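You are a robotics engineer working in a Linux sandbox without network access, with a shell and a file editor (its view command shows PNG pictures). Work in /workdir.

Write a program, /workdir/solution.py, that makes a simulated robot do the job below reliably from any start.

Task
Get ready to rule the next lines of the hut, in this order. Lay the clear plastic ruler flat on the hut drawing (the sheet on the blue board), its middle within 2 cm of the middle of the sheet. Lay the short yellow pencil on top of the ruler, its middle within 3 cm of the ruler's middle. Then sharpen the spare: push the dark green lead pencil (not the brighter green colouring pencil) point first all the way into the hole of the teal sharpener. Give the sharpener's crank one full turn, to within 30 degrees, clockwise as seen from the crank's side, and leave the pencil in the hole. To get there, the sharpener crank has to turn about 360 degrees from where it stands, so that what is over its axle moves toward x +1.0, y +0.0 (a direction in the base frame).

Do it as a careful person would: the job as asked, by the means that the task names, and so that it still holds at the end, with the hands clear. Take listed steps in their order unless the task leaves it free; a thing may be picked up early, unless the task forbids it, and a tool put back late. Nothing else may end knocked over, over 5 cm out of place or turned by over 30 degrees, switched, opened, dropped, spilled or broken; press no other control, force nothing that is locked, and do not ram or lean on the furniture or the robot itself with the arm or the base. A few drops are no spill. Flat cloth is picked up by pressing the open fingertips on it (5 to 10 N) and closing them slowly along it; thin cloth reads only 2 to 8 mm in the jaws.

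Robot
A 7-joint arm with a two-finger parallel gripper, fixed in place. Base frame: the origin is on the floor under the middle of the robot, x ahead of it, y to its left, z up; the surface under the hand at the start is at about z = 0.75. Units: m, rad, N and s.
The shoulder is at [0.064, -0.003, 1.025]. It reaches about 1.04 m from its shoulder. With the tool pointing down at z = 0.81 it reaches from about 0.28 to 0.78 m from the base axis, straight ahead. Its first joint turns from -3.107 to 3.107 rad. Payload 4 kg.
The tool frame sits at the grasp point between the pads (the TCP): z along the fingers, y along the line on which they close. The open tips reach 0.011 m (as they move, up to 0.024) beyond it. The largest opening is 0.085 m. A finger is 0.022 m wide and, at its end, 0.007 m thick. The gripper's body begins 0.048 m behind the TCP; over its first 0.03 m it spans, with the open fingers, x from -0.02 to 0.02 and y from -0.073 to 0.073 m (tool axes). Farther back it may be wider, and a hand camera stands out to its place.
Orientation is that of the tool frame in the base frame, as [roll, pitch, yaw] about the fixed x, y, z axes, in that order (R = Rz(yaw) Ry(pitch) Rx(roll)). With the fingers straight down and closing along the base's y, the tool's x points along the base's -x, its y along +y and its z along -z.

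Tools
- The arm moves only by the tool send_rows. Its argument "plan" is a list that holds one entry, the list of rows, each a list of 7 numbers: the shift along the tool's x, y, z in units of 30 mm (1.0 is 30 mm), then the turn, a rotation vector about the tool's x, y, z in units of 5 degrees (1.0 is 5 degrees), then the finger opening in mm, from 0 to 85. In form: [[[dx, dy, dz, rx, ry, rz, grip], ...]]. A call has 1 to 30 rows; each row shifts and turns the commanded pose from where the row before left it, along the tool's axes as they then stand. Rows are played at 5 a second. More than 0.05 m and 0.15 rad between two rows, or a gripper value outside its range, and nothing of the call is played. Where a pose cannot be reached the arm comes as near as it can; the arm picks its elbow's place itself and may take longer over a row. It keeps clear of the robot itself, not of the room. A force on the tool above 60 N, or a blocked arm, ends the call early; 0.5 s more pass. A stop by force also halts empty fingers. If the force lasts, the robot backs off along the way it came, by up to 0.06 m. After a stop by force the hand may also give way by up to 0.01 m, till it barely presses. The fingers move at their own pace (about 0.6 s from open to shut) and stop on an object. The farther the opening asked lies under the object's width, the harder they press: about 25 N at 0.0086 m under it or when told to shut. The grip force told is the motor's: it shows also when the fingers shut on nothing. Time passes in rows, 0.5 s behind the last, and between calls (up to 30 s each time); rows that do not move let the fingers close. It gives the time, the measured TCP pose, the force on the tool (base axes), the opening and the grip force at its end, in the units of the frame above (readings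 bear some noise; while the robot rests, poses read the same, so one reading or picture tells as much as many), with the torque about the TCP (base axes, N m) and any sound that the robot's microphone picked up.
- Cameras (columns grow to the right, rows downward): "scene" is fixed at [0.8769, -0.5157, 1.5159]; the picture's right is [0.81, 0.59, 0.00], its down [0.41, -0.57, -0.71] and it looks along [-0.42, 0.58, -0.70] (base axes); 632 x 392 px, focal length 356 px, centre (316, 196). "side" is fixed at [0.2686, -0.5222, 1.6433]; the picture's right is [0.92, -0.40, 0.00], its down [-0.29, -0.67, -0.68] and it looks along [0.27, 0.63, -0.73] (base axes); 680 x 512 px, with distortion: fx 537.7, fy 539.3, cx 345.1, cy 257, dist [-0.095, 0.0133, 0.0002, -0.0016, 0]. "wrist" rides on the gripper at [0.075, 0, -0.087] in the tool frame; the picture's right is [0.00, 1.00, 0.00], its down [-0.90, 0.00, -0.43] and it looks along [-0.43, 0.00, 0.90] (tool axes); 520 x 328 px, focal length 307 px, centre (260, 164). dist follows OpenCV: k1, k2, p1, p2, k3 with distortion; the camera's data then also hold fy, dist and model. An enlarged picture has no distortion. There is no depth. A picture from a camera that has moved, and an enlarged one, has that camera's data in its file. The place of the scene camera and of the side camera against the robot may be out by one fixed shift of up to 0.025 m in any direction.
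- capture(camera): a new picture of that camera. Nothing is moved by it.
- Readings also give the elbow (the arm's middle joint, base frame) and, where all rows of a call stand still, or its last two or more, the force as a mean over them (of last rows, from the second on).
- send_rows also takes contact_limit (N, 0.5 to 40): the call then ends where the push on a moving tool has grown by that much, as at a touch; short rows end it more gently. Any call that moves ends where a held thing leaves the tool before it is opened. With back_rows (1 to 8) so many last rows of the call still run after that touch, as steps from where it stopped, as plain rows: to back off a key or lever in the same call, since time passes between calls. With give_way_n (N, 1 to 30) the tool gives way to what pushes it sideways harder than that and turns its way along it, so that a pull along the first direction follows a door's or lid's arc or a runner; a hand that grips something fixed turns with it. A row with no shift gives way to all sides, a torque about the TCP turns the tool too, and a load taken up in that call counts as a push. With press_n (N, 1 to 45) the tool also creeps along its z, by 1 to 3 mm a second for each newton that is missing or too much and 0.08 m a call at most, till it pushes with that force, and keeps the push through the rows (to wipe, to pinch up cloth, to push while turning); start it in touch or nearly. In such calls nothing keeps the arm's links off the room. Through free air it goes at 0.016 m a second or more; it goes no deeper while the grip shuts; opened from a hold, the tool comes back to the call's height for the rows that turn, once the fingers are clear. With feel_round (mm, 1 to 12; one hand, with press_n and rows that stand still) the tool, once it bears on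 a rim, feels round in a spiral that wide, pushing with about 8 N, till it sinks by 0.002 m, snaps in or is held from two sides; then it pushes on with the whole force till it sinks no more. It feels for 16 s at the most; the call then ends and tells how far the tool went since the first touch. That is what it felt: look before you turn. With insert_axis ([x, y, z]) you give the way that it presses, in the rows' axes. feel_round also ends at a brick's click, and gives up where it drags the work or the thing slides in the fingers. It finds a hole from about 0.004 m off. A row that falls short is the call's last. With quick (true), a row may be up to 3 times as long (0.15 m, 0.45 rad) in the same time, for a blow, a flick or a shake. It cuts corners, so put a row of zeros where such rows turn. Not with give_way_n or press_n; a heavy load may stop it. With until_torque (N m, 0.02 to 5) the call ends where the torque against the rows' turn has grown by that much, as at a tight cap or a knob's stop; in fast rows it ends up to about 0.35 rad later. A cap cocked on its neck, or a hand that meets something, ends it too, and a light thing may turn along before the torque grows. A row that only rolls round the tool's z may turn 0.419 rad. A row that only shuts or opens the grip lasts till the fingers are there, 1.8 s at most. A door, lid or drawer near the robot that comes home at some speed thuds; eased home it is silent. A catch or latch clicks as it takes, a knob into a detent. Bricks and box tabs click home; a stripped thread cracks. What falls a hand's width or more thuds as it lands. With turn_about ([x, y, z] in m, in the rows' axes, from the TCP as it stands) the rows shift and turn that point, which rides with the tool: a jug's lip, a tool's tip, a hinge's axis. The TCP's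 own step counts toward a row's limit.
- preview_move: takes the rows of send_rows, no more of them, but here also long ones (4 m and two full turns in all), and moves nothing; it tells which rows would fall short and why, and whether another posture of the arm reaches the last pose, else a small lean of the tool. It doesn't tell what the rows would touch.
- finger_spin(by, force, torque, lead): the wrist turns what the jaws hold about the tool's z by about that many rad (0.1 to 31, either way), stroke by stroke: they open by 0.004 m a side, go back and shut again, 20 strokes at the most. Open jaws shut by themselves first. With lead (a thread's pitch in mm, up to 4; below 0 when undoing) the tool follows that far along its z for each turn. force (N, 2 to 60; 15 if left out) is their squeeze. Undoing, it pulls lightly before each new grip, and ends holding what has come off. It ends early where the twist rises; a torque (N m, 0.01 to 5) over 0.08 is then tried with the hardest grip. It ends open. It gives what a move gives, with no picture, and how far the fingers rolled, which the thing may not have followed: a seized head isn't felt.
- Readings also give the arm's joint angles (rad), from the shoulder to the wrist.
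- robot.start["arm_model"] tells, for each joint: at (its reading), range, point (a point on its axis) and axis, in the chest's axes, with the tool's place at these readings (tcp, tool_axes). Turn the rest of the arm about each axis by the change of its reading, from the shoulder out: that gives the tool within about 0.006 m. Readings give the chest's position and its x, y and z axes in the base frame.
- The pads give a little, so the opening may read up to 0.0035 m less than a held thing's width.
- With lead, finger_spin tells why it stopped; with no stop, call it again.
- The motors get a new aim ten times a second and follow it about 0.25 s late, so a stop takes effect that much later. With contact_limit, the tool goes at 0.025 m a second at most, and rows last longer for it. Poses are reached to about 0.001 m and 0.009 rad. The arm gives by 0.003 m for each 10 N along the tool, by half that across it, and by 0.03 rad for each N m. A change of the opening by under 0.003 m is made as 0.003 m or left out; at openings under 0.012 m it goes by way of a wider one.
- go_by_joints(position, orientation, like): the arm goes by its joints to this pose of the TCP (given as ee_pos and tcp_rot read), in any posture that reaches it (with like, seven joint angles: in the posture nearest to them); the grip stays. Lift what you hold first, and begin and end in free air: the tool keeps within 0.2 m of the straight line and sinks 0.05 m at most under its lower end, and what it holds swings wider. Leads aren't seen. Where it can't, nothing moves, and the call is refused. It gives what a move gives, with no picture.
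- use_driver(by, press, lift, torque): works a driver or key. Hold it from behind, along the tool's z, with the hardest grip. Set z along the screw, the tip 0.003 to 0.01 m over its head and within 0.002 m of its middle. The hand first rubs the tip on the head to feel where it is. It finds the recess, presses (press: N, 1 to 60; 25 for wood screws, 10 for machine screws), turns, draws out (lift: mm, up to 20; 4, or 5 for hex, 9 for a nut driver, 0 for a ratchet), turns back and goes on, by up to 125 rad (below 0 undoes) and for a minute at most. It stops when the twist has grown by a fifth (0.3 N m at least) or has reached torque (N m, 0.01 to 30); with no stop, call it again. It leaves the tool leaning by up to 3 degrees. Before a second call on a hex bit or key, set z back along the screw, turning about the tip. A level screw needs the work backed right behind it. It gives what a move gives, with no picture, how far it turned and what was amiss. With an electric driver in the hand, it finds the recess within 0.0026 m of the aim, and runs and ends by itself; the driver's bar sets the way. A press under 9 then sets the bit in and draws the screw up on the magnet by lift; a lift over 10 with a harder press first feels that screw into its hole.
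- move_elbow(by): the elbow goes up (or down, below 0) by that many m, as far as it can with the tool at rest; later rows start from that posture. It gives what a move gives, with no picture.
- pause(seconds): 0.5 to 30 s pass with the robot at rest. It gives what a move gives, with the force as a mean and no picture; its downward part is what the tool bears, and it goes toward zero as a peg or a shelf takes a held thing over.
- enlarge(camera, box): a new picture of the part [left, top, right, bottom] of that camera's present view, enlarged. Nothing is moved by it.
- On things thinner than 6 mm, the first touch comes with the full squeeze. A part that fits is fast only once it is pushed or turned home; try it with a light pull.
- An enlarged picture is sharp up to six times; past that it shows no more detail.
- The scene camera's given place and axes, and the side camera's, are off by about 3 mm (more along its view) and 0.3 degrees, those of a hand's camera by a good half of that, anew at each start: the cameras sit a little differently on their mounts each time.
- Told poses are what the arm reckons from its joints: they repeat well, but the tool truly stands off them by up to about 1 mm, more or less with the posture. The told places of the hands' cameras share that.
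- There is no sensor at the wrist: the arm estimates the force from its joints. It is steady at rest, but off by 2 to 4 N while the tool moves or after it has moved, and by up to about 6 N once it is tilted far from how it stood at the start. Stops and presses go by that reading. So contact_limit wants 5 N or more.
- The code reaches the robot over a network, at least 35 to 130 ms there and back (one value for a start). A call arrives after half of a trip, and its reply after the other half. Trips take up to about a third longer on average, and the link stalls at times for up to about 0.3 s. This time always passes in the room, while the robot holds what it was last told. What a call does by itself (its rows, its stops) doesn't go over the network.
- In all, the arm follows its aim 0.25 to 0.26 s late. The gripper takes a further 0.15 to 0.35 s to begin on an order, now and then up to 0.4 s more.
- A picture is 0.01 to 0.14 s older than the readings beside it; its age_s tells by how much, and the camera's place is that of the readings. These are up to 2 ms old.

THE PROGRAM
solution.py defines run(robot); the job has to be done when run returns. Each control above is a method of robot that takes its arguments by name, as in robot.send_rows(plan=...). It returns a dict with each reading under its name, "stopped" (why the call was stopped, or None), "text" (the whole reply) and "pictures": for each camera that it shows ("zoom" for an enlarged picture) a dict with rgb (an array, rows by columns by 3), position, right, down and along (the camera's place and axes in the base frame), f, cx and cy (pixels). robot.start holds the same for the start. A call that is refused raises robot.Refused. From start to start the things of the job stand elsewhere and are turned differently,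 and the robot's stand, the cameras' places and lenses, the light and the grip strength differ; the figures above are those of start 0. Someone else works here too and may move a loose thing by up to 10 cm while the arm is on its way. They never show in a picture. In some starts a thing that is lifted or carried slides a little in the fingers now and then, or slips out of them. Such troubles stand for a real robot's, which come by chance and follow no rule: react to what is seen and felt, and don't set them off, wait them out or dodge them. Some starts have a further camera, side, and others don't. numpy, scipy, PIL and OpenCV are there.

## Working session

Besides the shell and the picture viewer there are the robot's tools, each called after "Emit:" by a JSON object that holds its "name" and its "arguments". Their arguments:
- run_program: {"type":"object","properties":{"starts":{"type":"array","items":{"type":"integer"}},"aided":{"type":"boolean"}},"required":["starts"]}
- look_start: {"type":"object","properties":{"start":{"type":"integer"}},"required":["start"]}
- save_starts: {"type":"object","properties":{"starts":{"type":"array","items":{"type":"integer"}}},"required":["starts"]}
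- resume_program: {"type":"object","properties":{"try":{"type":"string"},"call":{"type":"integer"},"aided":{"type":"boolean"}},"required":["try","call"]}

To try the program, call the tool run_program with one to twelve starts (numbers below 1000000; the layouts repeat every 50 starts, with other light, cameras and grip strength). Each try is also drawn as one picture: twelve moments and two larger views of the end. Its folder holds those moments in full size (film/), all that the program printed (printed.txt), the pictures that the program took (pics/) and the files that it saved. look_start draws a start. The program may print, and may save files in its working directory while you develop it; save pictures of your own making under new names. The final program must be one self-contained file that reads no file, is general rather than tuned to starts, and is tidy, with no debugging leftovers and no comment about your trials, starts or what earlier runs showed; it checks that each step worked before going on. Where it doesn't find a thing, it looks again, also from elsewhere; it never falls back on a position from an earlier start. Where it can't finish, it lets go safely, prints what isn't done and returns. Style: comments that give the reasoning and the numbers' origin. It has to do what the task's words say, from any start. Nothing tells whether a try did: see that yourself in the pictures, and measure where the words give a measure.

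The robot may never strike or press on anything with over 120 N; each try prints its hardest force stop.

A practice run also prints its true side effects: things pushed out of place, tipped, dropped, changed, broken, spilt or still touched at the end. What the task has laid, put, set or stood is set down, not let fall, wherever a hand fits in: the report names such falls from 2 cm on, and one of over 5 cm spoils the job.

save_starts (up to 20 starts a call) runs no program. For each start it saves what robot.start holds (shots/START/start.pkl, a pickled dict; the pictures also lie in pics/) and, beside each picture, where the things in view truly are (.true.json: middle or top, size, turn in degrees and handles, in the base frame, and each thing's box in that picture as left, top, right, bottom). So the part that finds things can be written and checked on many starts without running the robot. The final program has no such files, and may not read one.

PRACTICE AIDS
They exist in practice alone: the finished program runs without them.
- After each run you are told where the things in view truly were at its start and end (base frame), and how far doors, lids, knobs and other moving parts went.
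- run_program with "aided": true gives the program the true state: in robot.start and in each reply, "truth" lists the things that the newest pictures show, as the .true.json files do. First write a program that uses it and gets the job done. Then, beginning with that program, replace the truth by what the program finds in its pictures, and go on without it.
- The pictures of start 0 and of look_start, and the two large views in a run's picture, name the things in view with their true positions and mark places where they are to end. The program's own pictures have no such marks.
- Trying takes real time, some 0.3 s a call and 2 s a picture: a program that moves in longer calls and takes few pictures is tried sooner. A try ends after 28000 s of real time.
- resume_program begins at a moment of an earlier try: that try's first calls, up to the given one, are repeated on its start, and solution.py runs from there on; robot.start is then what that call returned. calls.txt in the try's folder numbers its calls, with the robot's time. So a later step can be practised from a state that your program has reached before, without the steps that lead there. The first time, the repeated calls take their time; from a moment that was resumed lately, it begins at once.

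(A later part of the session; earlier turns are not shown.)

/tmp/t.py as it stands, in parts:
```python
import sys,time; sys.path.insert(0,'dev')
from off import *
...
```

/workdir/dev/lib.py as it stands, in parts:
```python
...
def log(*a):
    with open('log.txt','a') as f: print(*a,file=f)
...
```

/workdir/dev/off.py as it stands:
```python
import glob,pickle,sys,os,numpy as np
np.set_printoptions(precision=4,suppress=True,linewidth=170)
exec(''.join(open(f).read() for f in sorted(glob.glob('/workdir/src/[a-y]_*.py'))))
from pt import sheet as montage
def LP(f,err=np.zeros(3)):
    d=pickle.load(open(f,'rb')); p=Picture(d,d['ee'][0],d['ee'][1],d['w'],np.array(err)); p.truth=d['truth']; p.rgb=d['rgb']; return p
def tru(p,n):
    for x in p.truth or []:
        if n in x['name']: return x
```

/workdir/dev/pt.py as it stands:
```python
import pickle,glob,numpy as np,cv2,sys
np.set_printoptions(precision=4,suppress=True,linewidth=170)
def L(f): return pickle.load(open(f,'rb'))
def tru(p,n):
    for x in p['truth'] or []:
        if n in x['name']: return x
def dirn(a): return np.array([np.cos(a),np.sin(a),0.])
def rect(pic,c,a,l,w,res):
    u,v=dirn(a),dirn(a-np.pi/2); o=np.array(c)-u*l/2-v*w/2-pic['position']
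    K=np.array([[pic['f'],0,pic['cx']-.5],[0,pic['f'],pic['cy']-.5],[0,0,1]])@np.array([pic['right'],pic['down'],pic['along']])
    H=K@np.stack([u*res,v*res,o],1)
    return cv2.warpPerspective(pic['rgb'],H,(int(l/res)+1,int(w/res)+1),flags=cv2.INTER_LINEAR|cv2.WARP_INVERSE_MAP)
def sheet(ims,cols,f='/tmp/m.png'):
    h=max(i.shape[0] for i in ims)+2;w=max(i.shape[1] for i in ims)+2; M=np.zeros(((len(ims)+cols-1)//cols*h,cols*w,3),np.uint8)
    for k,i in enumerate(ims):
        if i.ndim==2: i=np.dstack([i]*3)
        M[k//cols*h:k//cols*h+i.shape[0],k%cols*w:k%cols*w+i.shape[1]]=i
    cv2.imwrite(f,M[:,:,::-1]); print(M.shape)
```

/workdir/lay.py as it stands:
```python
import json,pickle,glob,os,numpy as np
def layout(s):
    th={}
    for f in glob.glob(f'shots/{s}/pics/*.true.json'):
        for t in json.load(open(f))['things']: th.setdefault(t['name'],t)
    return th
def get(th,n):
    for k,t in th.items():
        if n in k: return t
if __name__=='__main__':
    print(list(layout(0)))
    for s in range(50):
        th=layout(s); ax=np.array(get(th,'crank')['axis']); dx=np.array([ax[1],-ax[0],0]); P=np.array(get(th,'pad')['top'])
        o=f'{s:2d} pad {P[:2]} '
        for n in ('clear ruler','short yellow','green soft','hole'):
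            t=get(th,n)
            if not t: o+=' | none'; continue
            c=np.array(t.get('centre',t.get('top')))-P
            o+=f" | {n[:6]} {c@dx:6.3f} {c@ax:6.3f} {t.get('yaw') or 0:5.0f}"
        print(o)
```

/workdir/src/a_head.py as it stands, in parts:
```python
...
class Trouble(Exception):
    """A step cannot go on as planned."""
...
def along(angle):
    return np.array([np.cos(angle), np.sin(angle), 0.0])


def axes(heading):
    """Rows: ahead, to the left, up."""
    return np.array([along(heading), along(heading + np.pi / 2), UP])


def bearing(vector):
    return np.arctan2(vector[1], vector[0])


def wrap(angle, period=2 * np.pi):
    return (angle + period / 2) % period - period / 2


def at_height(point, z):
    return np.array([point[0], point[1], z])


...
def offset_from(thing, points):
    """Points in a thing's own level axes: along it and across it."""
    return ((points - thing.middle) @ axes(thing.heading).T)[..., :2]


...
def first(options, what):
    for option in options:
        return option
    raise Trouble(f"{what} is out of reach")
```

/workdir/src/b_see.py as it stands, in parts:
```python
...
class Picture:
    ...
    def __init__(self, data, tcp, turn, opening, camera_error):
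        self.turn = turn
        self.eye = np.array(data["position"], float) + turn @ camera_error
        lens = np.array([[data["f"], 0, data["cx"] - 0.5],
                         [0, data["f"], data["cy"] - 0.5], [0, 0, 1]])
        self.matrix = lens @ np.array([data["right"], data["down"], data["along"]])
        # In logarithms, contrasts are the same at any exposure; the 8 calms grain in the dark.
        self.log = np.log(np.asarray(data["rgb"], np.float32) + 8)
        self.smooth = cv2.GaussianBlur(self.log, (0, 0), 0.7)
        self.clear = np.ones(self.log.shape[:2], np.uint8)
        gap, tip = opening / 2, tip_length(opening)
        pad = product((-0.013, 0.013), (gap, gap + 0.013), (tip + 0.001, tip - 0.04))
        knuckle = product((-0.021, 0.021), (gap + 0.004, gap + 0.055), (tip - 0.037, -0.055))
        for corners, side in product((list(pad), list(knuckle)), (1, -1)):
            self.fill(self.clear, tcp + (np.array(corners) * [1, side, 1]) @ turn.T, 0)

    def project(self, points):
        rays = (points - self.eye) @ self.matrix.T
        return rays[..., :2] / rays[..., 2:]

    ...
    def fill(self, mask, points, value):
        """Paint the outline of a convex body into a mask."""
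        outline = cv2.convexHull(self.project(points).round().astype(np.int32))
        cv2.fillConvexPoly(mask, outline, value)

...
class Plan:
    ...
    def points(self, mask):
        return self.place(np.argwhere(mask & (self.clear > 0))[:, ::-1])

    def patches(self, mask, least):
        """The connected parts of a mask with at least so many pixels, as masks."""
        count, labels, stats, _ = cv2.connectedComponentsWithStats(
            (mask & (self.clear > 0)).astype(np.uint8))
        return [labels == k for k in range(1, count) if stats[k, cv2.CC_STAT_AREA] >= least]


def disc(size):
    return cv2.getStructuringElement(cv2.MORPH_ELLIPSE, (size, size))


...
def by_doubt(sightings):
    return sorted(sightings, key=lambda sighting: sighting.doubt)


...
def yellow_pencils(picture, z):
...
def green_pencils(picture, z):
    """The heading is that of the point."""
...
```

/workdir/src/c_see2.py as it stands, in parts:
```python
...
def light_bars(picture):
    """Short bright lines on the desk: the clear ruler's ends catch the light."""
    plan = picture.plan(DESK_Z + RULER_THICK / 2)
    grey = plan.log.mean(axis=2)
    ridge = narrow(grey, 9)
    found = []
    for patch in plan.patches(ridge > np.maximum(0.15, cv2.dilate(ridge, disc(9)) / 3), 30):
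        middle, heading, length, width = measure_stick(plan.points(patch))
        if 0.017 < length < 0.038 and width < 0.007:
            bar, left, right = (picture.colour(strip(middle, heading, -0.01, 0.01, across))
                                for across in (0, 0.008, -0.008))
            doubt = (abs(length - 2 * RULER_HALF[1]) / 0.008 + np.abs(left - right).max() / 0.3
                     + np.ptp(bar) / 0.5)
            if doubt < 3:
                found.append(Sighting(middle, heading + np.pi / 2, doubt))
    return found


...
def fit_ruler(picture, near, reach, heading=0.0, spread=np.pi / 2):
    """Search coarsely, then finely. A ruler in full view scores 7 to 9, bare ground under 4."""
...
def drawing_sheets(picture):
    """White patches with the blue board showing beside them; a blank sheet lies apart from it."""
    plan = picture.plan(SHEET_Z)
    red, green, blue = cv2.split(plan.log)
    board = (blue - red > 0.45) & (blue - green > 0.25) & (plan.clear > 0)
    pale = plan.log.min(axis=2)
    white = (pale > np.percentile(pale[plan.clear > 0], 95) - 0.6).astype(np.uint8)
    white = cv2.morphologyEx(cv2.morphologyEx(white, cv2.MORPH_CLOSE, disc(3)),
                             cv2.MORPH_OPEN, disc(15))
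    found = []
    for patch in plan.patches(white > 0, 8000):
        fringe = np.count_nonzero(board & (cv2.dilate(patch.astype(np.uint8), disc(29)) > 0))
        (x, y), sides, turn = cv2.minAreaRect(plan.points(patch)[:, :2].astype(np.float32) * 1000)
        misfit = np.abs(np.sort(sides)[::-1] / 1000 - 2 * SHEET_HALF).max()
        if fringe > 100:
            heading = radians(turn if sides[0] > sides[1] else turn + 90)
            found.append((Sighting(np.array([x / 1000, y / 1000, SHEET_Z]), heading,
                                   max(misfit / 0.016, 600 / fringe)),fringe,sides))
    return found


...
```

View /tmp/m.png

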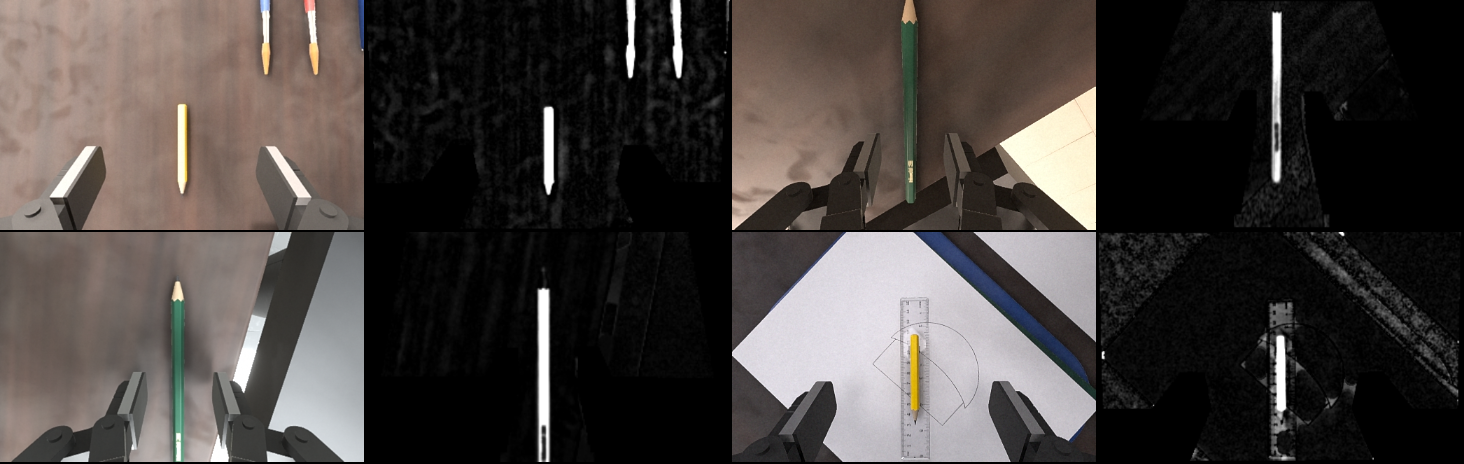

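```bash
cd /workdir; sed -i "s#sys.path.insert(0,'dev')#sys.path[:0]=['dev','.']#" /tmp/t.py; python /tmp/t.py | sed 's/np.float64//g'
```

```text
== 100 edge 1.4 0.03 0.3
 ye [([-8, 0], -0.1, 0.59), ([-4, -2], -0.3, 0.85), ([517, 557], 0.2, 1.5)]
 gr [([-1, 1], -0.0, 0.36), ([-3, 2], -0.1, 0.4), ([-446, 451], 178.5, 1.21)]
 ru [([0, 1], -0.4, 1.22), ([1, 1], -0.8, 1.23), ([1, 0], 0.0, 1.23)]
 sh [([-2, 0], 0.0, 0.36), ([0, 1], 0.1, 0.8)] | [([([-1, -2], -0.1, 0.21)], np.int64(2859), [296.0, 209.0])] 1.8
== 101 edge 1.8 0.12 0.3
 ye [([-10, 0], 0.2, 0.63), ([544, 309], -87.2, 2.02), ([381, 437], -5.2, 2.59)]
 gr [([1, -1], 0.1, 0.3), ([0, -1], 0.1, 0.33), ([-8, 0], 0.0, 1.5)]
 ru [([78, 1], 0.4, 3.4), ([77, 0], 0.5, 3.48), ([78, 1], 0.4, 3.51)]
 sh [([2, 0], 0.4, 0.3), ([-14, 1], 0.4, 1.79), ([-895, -8], -28.0, 15.38)] | [([([1, 0], 0.5, 0.19)], np.int64(3092), [211.0, 297.0])] 1.8
== 104 edge 0.7 0.1 0.3
 ye [([-6, -1], -0.2, 0.45), ([-4, -2], -0.2, 0.68), ([309, 79], -89.1, 1.2)]
 gr [([-6, 4], 179.3, 1.5), ([7, 2], 179.0, 2.22), ([43, 3], 180.0, 5.28)]
 ru [([-1, 2], 0.5, 1.25), ([-1, 3], -0.2, 1.25), ([-1, 1], 0.9, 1.26)]
 sh [([-6, 1], -0.1, 0.72), ([-11, 0], 0.1, 1.59)] | [([([3, 1], -0.0, 0.23)], np.int64(2617), [301.0, 213.0])] 1.8
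== 109 edge 5.9 0.64 0.3
 ye [([-7, -3], -0.0, 0.5), ([-6, 0], 0.2, 0.7), ([436, 519], 3.0, 1.25)]
 gr [([-1, 1], 0.6, 0.27), ([1, 2], 0.6, 0.34), ([-303, 364], 173.0, 6.79)]
 ru [([1, 3], -0.8, 1.45), ([2, 3], -0.3, 1.5), ([2, 3], -0.1, 1.5)]
 sh [([-82, 51], 44.9, 3.25), ([-135, -35], -63.7, 8.34)] | [([([3, 0], 0.3, 0.19)], np.int64(3169), [299.0, 212.0])] 1.7
== 113 edge -0.8 0.21 0.2
 ye [([-7, -3], 0.2, 0.46), ([-2, -2], 0.2, 0.83), ([352, 652], 4.3, 1.4)]
 gr [([-1, 3], -0.2, 1.5), ([-16, 3], -0.1, 1.53), ([-2, 1], -0.9, 3.09)]
 ru [([-3, -1], -0.6, 1.28), ([-2, -1], -0.1, 1.31), ([-3, -1], -1.0, 1.48)]
 sh [([-6, 2], 0.3, 0.62), ([-13, 3], 0.3, 1.62)] | [([([0, 3], 0.3, 0.26)], np.int64(2977), [213.0, 301.0])] 1.6
== 124 edge 1.1 -0.16 0.3
 ye [([-1, 1], -0.3, 0.61), ([-2, 0], -0.4, 0.81), ([560, 485], -87.3, 2.16)]
 gr [([-3, 0], -0.0, 0.38), ([-3, 1], -0.3, 0.42), ([-28, 0], -0.0, 2.3)]
 ru [([1, -2], -0.1, 1.33), ([1, -3], 0.3, 1.33), ([0, -2], 0.1, 1.45)]
 sh [([-56, 0], 89.9, 5.41), ([-106, 27], 28.0, 6.31), ([-952, 21], -28.2, 20.75)] | [([([-2, -1], -0.1, 0.21)], np.int64(2846), [297.0, 211.0])] 1.6
== 126 edge 137.5 22.85 0.2
 ye []
 gr []
 ru []
 sh [] | [([([1, 1], 0.1, 0.26)], np.int64(2315), [212.0, 299.0])] 1.0
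== 132 edge 1.0 -0.05 0.3
 ye [([-6, 0], -0.5, 0.53), ([-4, -3], -0.8, 0.89), ([609, 499], -0.4, 1.81)]
 gr [([2, 1], -0.8, 0.3), ([0, 3], -1.0, 0.36), ([367, -57], 51.5, 3.12)]
 ru [([1, 1], 0.3, 1.33), ([-1, 2], 0.1, 1.35), ([-1, 2], 0.7, 1.38)]
 sh [([2, -2], -0.3, 0.22), ([2, 2], -0.3, 0.3), ([-868, 10], -28.1, 11.56)] | [([([3, 0], -0.2, 0.2)], np.int64(2995), [299.0, 211.0])] 1.7
== 137 edge 3.5 0.02 0.3
 ye [([-5, 2], -0.4, 0.65), ([-11, 2], 0.0, 0.67), ([365, 687], 0.7, 1.2)]
 gr [([4, 0], -0.3, 0.36), ([4, 1], -0.3, 0.4), ([110, 653], 116.6, 2.67)]
 ru [([2, 2], 0.1, 1.67), ([2, 3], 0.6, 1.69), ([2, 2], -0.2, 1.76)]
 sh [([2, -5], -0.1, 0.3), ([2, -6], -0.1, 0.36), ([-868, 6], -28.0, 11.63)] | [([([1, -5], -0.1, 0.32)], np.int64(2909), [302.0, 214.0])] 1.8
== 138 edge 4.7 0.2 0.2
 ye [([-6, 2], -0.1, 0.68), ([394, 358], -87.4, 2.28), ([397, 358], -87.6, 2.28)]
 gr [([2, 2], 0.2, 0.31), ([2, 3], 0.1, 0.36), ([392, 430], 96.7, 8.7)]
 ru [([1, 3], 0.1, 1.47), ([1, 3], -0.0, 1.48), ([1, 3], -0.0, 1.51)]
 sh [([-33, -4], 0.2, 4.51)] | [([([4, -3], 0.2, 0.21)], np.int64(2837), [300.0, 213.0])] 1.7
== 145 edge 1.1 -0.15 0.2
 ye [([-7, 1], -0.2, 0.5), ([-8, 3], -0.1, 0.64), ([346, 281], 0.1, 1.47)]
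 gr [([-1, 1], 0.1, 0.32), ([-1, 2], 0.3, 0.4), ([-77, 300], -170.0, 5.39)]
 ru [([2, 1], -0.7, 1.15), ([2, 2], -0.4, 1.16), ([1, 1], -0.2, 1.19)]
 sh [([-5, -3], 0.1, 0.69), ([-11, -1], 0.0, 1.16)] | [([([-2, -2], 0.0, 0.2)], np.int64(2933), [211.0, 298.0])] 1.5
== 146 edge 0.6 0.14 0.3
 ye [([-8, -2], 0.1, 0.5), ([-5, -2], -0.1, 1.24), ([374, 408], -1.4, 1.43)]
 gr [([-165, 527], 170.1, 2.97), ([-17, 0], 180.0, 3.87), ([-62, 0], 1.1, 5.47)]
 ru [([-1, 1], 0.1, 1.28), ([-2, 1], 0.2, 1.3), ([-2, 1], -0.0, 1.3)]
 sh [([0, 2], 0.2, 0.21), ([1, 2], 0.3, 0.29), ([-867, 6], -28.0, 11.69)] | [([([0, 2], 0.3, 0.2)], np.int64(2989), [211.0, 297.0])] 1.4
(788, 1470, 3)
```

View /tmp/m.png

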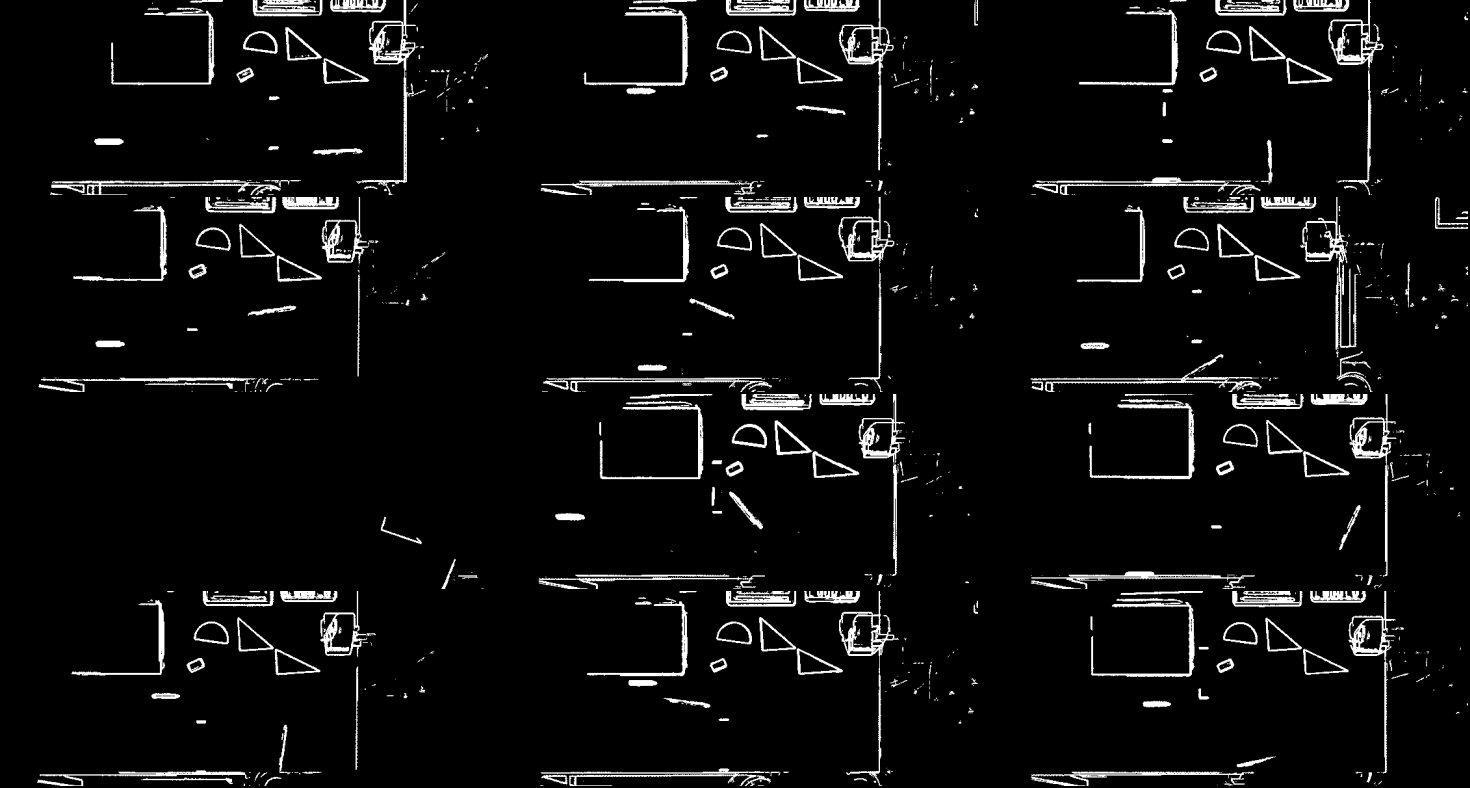

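```bash
cd /workdir; python - <<'EOF'
s=open('src/b_see.py').read()
s=s.replace('''        self.log = np.log(np.asarray(data["rgb"], np.float32) + 8)
''','''        self.log = np.log(self.rgb + 8)
''').replace('''        self.turn = turn
''','''        self.rgb = np.asarray(data["rgb"], np.float32)
        self.turn = turn
''')
open('src/b_see.py','w').write(s)
s=open('src/c_see2.py').read()
s=s.replace('''            found.append((Sighting(np.array([x / 1000, y / 1000, SHEET_Z]), heading,
                                   max(misfit / 0.016, 600 / fringe)),fringe,sides))''','''            found.append(Sighting(np.array([x / 1000, y / 1000, SHEET_Z]), heading,
                                  max(misfit / 0.012, 600 / fringe)))''')
open('src/c_see2.py','w').write(s)
s=open('dev/off.py').read().replace('p.rgb=d','p.im=d'); open('dev/off.py','w').write(s)
EOF
cat > src/d_sharp.py <<'EOF'
# ---------------------------------------------------------------------------- sharpener

def ring(back, radius):
    angles = radians(np.arange(0, 360, 5))
    return np.c_[np.full(72, -back), radius * np.cos(angles), radius * np.sin(angles)]


# Hulls in the sharpener's axes (x out of the hole, from the middle of the metal disc), sized
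# from its outline in pictures: a drum with 3 mm chamfers on a box, and the disc itself.
SHARPENER_BODY = np.vstack([
    ring(0.0056, 0.0306), ring(0.0086, 0.0336), ring(0.0765, 0.0336), ring(0.0795, 0.0306),
    list(product((-0.0078, -0.0773), (-0.0337, 0.0337), [DESK_Z - HOLE_Z]))])
SHARPENER_DISC = np.vstack([ring(0, 0.0197), ring(0.0014, 0.0208)])
SHARPENER_MIDDLE_BACK = 0.043
COMPASS = np.array([along(angle)[:2] for angle in radians(np.arange(0, 360, 7.5))]).T


def teal(picture):
    red, green, blue = cv2.split(cv2.GaussianBlur(picture.rgb, (0, 0), 0.7))
    level = green + blue + 30
    mask = (np.minimum(green, blue) - red > 0.05 * level) & (np.abs(green - blue) < 0.12 * level)
    return cv2.morphologyEx(mask.astype(np.uint8), cv2.MORPH_OPEN, np.ones((3, 3), np.uint8))


def teal_things(picture):
    """Teal patches; from above, the sharpener covers about 60 square centimetres."""
    plan = picture.plan(HOLE_Z - 0.01)
    red, green, blue = cv2.split(plan.log)
    found = []
    for patch in plan.patches((np.minimum(green, blue) - red > 0.3)
                              & (np.abs(green - blue) < 0.2), 1000):
        whole = plan.clear[cv2.dilate(patch.astype(np.uint8), disc(7)) > 0].all()
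        doubt = abs(np.log(patch.sum() / 6000)) / 0.5 + (0 if whole else 1)
        found.append(Sighting(plan.points(patch).mean(axis=0), 0.0, doubt))
    return found


def extent(pixels):
    """How far a shape reaches in 48 directions: this ignores notches and glare within it."""
    return (pixels @ COMPASS).max(axis=0)


def teal_extents(picture):
    """The extents of the largest teal patch and of the holes in it."""
    contours, links = cv2.findContours(teal(picture), cv2.RETR_CCOMP, cv2.CHAIN_APPROX_NONE)
    if not contours:
        raise Trouble("the sharpener is not in the picture")
    areas = [cv2.contourArea(contour) for contour in contours]
    body = int(np.argmax(areas))
    holes = [extent(contour[:, 0]) for contour, link, area in zip(contours, links[0], areas)
             if link[3] == body and area > 500]
    return extent(contours[body][:, 0]), holes


def fit_sharpener(pictures, middle, heading):
    """Fit the hulls to the pictures. Views from opposite sides disagree by twice the error in
    the camera's given place, so that error is fitted too. Returns the disc and the error."""
    seen = [teal_extents(picture) for picture in pictures]
    start = at_height(middle + SHARPENER_MIDDLE_BACK * along(heading), HOLE_Z)

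    def unpack(x):
        return start + np.r_[x[:2], 0] / 1000, heading + radians(x[2]), x[3:] / 1000

    def misses(x):
        place, way, error = unpack(x)
        parts = [x[3:]]  # the mount is out by 2 mm or so: hold the error near that
        for picture, (body, holes) in zip(pictures, seen):
            origin = place - picture.turn @ error
            parts.append(extent(picture.project(origin + SHARPENER_BODY @ axes(way))) - body)
            if (picture.eye - start) @ along(heading) > 0.05:
                rim = extent(picture.project(origin + SHARPENER_DISC @ axes(way)))
                parts.append(min([rim - hole for hole in holes] + [np.full(48, 30.0)], key=norm))
        return np.concatenate(parts)

    fit = least_squares(misses, np.zeros(6), loss="soft_l1", max_nfev=60)
    place, way, error = unpack(fit.x)
    return Sighting(place, way, np.abs(fit.fun).mean() / 1.6), error  # a good fit: 0.7 px


def crank_point(sharpener, angle, back, radius=CRANK_RADIUS):
    """The angle counts from hanging straight down, clockwise as seen from the crank's side:
    looking along the heading, that takes the lowest point to the left first."""
    offset = [-back, radius * np.sin(angle), -radius * np.cos(angle)]
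    return sharpener.middle + offset @ axes(sharpener.heading)


def crank_angle(picture, sharpener):
    """The angle at which the crank's metal arm and black handle hide the teal body."""
    body = np.zeros_like(picture.clear)
    picture.fill(body, sharpener.middle + SHARPENER_BODY @ axes(sharpener.heading), 1)
    body = cv2.erode(body, disc(9)) & picture.clear
    hidden = body & (1 - teal(picture))
    turned = axes(sharpener.heading)

    def overlap(angle):
        crank = np.zeros_like(body)
        hub, elbow = (crank_point(sharpener, angle, CRANK_ARM_BACK, r) for r in (0, CRANK_RADIUS))
        end = crank_point(sharpener, angle, HANDLE_BACK + 0.015)
        for ends, radius in (((hub, elbow), 0.005), ((elbow, end), HANDLE_WIDTH / 2)):
            picture.fill(crank, np.vstack([at + ring(0, radius) @ turned for at in ends]), 1)
        crank &= body
        return 2 * np.count_nonzero(crank & hidden) - np.count_nonzero(crank)

    return max(radians(np.arange(-180, 180, 3)), key=overlap)


EOF
cat > /tmp/t.py <<'EOF'
import sys,time; sys.path[:0]=['dev','.']
from off import *
from lay import layout,get
ims=[]
def rep(T,s,per=np.pi): return (offset_from(T,s.middle)*1000).round(1).tolist()+[round(np.degrees(wrap(s.heading-T.heading,per)),1).item(),round(float(s.doubt),2)]
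E=[]
for d in sorted(glob.glob('runs/017*')):
    s=int(d[-3:]); th=layout(s%50); k=get(th,'crank'); ax=np.array(k['axis']); D=Sighting(np.array(k['pivot'])+0.08*ax/norm(ax),bearing(ax),0)
    P=[LP(d+f'/sh{i}.pkl') for i in range(3)]; t=time.time()
    hints=by_doubt([x for f in glob.glob(d+'/[AB]?.pkl') for x in teal_things(LP(f))]); top=by_doubt(teal_things(P[0]))[0]
    fs=by_doubt([fit_sharpener(P[:1],top.middle,h)[0] for h in radians([0,45,90,135])])
    m=fs[0].middle-SHARPENER_MIDDLE_BACK*along(fs[0].heading)
    f2=sorted([fit_sharpener(P,m,h) for h in (fs[0].heading,fs[0].heading+np.pi)],key=lambda f:f[0].doubt); S,err=f2[0]
    print(s,[rep(D,h)[:2]+[round(float(h.doubt),1)] for h in hints[:2]+[top]],'top',[rep(D,f)[2:] for f in fs],'\n    fit',rep(D,S,2*np.pi),round(float(f2[1][0].doubt),1),(err*1000).round(1),'crank',round(np.degrees(crank_angle(LP(d+'/sh2.pkl',err),S))),round(time.time()-t,1))
    row=[]
    for e in (np.zeros(3),err):
        o=[]
        for n,f in (('gr','green soft'),('ye','yellow'),('ru','clear ruler')):
            p=LP(d+f'/{n}.pkl',e); t=tru(p,f); T=Sighting(np.array(t['centre']),radians(t['yaw']),0)
            r=by_doubt(green_pencils(p,0.7535))[0] if n=='gr' else by_doubt(yellow_pencils(p,0.7535))[0] if n=='ye' else fit_ruler(p,T.middle+[.01,.01,0],0.03)
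            o+=rep(T,r)
        row.append(o)
    E.append(row)
    p=LP(d+'/sh2.pkl',err); im=p.im.copy(); im[teal(p)>0]//=2
    for b,r in ((CRANK_ARM_BACK,0),(CRANK_ARM_BACK,CRANK_RADIUS),(HANDLE_BACK+0.015,CRANK_RADIUS)): cv2.circle(im,tuple(p.project(crank_point(S,0,b,r)).round().astype(int).tolist()),3,(255,0,0),-1)
    ims.append(im[10:290,150:370])
E=np.array(E); print(E[:,1]); print('mean',E.mean(0),'sd',E.std(0),sep='\n'); montage(ims,6)
EOF
python /tmp/t.py | sed 's/np.float64//g'
```

```text
100 [[-43.0, 5.5, 0.6], [-44.6, 4.5, 1.7], [-39.6, -2.0, 0.1]] top [[0.4, 0.28], [0.4, 0.28], [0.4, 0.28], [89.7, 3.28]] 
    fit [0.7, -2.0, -0.4, 0.69] 5.2 [ 1.1  0.4 -2.6] crank 0 0.3
101 [[-41.7, 3.7, 0.5], [-48.1, 1.4, 0.5], [-42.9, -0.2, 0.1]] top [[0.8, 0.27], [0.8, 0.27], [-86.6, 3.17], [89.9, 3.18]] 
    fit [-1.1, -0.7, -0.2, 0.44] 5.0 [-0.1  0.9  0.4] crank -3 0.2
104 [[-45.7, 4.5, 0.6], [-38.9, 3.6, 0.6], [-40.1, -1.2, 0.1]] top [[0.2, 0.33], [-85.9, 3.4], [-89.2, 3.42], [44.7, 6.81]] 
    fit [0.4, -0.3, -0.4, 0.46] 5.0 [-0.8  2.   0.8] crank 0 0.2
109 [[-43.0, 4.5, 0.6], [-13.3, 26.4, 2.9], [-42.6, -0.7, 0.0]] top [[0.5, 0.3], [-89.8, 3.33], [44.3, 6.88], [-44.6, 6.92]] 
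    fit [0.7, 0.3, -0.2, 0.46] 5.0 [-2.7 -0.6  3.5] crank 0 0.2
113 [[-47.6, 4.7, 0.6], [-39.3, 5.5, 0.7], [-44.4, 0.1, 0.0]] top [[0.3, 0.32], [0.3, 0.32], [89.1, 3.34], [-44.2, 6.96]] 
    fit [-1.6, -0.1, -0.2, 0.47] 5.0 [-0.9  1.8  4.3] crank 0 0.2
124 [[-47.3, 4.3, 0.4], [-64.1, 19.0, 1.6], [-44.3, -0.3, 0.1]] top [[0.4, 0.27], [0.4, 0.27], [0.4, 0.27], [89.3, 3.23]] 
    fit [-1.4, -0.6, -0.3, 0.43] 4.9 [ 0.5 -0.3 -2.4] crank 0 0.2
126 [[-43.2, 1.2, 0.1]] top [[0.1, 0.22], [0.1, 0.22], [88.3, 3.24], [-44.5, 6.79]] 
    fit [0.6, 0.8, -0.2, 0.53] 5.0 [-1.3 -0.6  0.6] crank 0 0.2
132 [[-43.9, 3.4, 0.4], [-42.2, 3.8, 1.4], [-44.0, 0.2, 0.1]] top [[-0.2, 0.24], [-0.2, 0.24], [-89.8, 3.11], [47.2, 6.58]] 
    fit [-0.8, 1.0, -0.5, 0.38] 4.9 [-0.6  1.3 -2.6] crank 0 0.2
137 [[-45.9, 1.3, 0.5], [-46.3, 1.0, 1.4], [-44.2, -2.6, 0.0]] top [[0.2, 0.27], [0.2, 0.27], [88.5, 3.26], [-43.0, 6.81]] 
    fit [-0.7, -0.7, -0.4, 0.47] 5.0 [-3.6 -0.3  2.9] crank 0 0.2
138 [[-43.1, 2.2, 0.6], [-14.2, 22.2, 2.6], [-42.5, -0.6, 0.0]] top [[0.3, 0.29], [0.3, 0.29], [89.5, 3.23], [89.5, 3.23]] 
    fit [0.1, -0.9, -0.3, 0.45] 5.0 [-0.7 -0.2  0.9] crank 0 0.2
145 [[-42.4, 6.7, 0.6], [-50.2, 4.3, 0.6], [-44.9, -0.4, 0.1]] top [[0.1, 0.26], [0.1, 0.26], [88.5, 3.14], [-44.3, 6.73]] 
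    fit [0.4, 0.0, -0.0, 0.39] 4.9 [-1.4 -1.2  0. ] crank -3 0.2
146 [[-42.2, 5.5, 0.4], [-43.2, 3.6, 1.4], [-43.4, -0.3, 0.1]] top [[0.4, 0.23], [0.4, 0.23], [0.4, 0.23], [-89.8, 3.24]] 
    fit [0.8, -0.3, -0.1, 0.42] 5.0 [0.2 0.5 0.6] crank -3 0.2
[[-0.2  -0.3  -0.    0.38 -4.1   1.4  -0.1   0.42  0.5   0.5  -1.5   0.56]
 [ 0.3  -0.6   0.2   0.28 -7.4   0.4   0.3   0.53  2.    0.5  -0.5   0.7 ]
 [-0.    1.1  -0.3   0.41 -3.7  -0.4  -0.2   0.48  0.    1.   -0.    0.57]
 [-1.2  -0.5   0.5   0.29 -3.6  -1.5   0.2   0.38 -2.5   1.1   0.5   0.67]
 [-1.4   0.1  -0.2   0.28 -1.9  -0.5   0.1   0.34 -0.5  -1.   -0.    0.61]
 [-0.8   0.5  -0.1   0.39 -1.7   0.5  -0.2   0.43 -0.5  -1.   -0.    0.56]
 [ 0.8  -2.5  -0.4   0.57 -3.3  -1.9  -0.    0.58 -2.5   1.   -1.    0.56]
 [-0.5   0.8  -0.7   0.33 -2.4   0.6  -0.3   0.39 -1.5  -1.   -0.5   0.56]
 [ 0.7   0.1  -0.4   0.39 -2.3   1.6  -0.2   0.44  2.5  -1.   -1.    0.68]
 [ 1.2   2.    0.4   0.37 -5.    1.6   0.3   0.46 -3.5   2.1   0.5   0.67]
 [-0.1   0.    0.1   0.34 -7.5   0.    0.    0.53  0.5   0.5  -0.5   0.58]
 [-0.2  -0.2  -0.1   0.33 -3.3  -0.2   0.1   0.36 -1.5   1.   -0.5   0.56]]
mean
[[ 0.4583  0.7    -0.0833  0.3642 -4.6167  0.15   -0.0417  0.4492  0.0417  1.1833 -0.375   0.6083]
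 [-0.1167  0.0417 -0.0833  0.3633 -3.85    0.1333 -0.      0.445  -0.5833  0.3083 -0.375   0.6067]]
sd
[[1.5735 1.388  0.3337 0.073  1.8348 1.5152 0.21   0.0621 1.909  1.2851 0.5449 0.0534]
 [0.757  1.0444 0.3337 0.0756 1.8468 1.0781 0.1958 0.071  1.742  1.0095 0.5818 0.0541]]
(564, 1332, 3)
```

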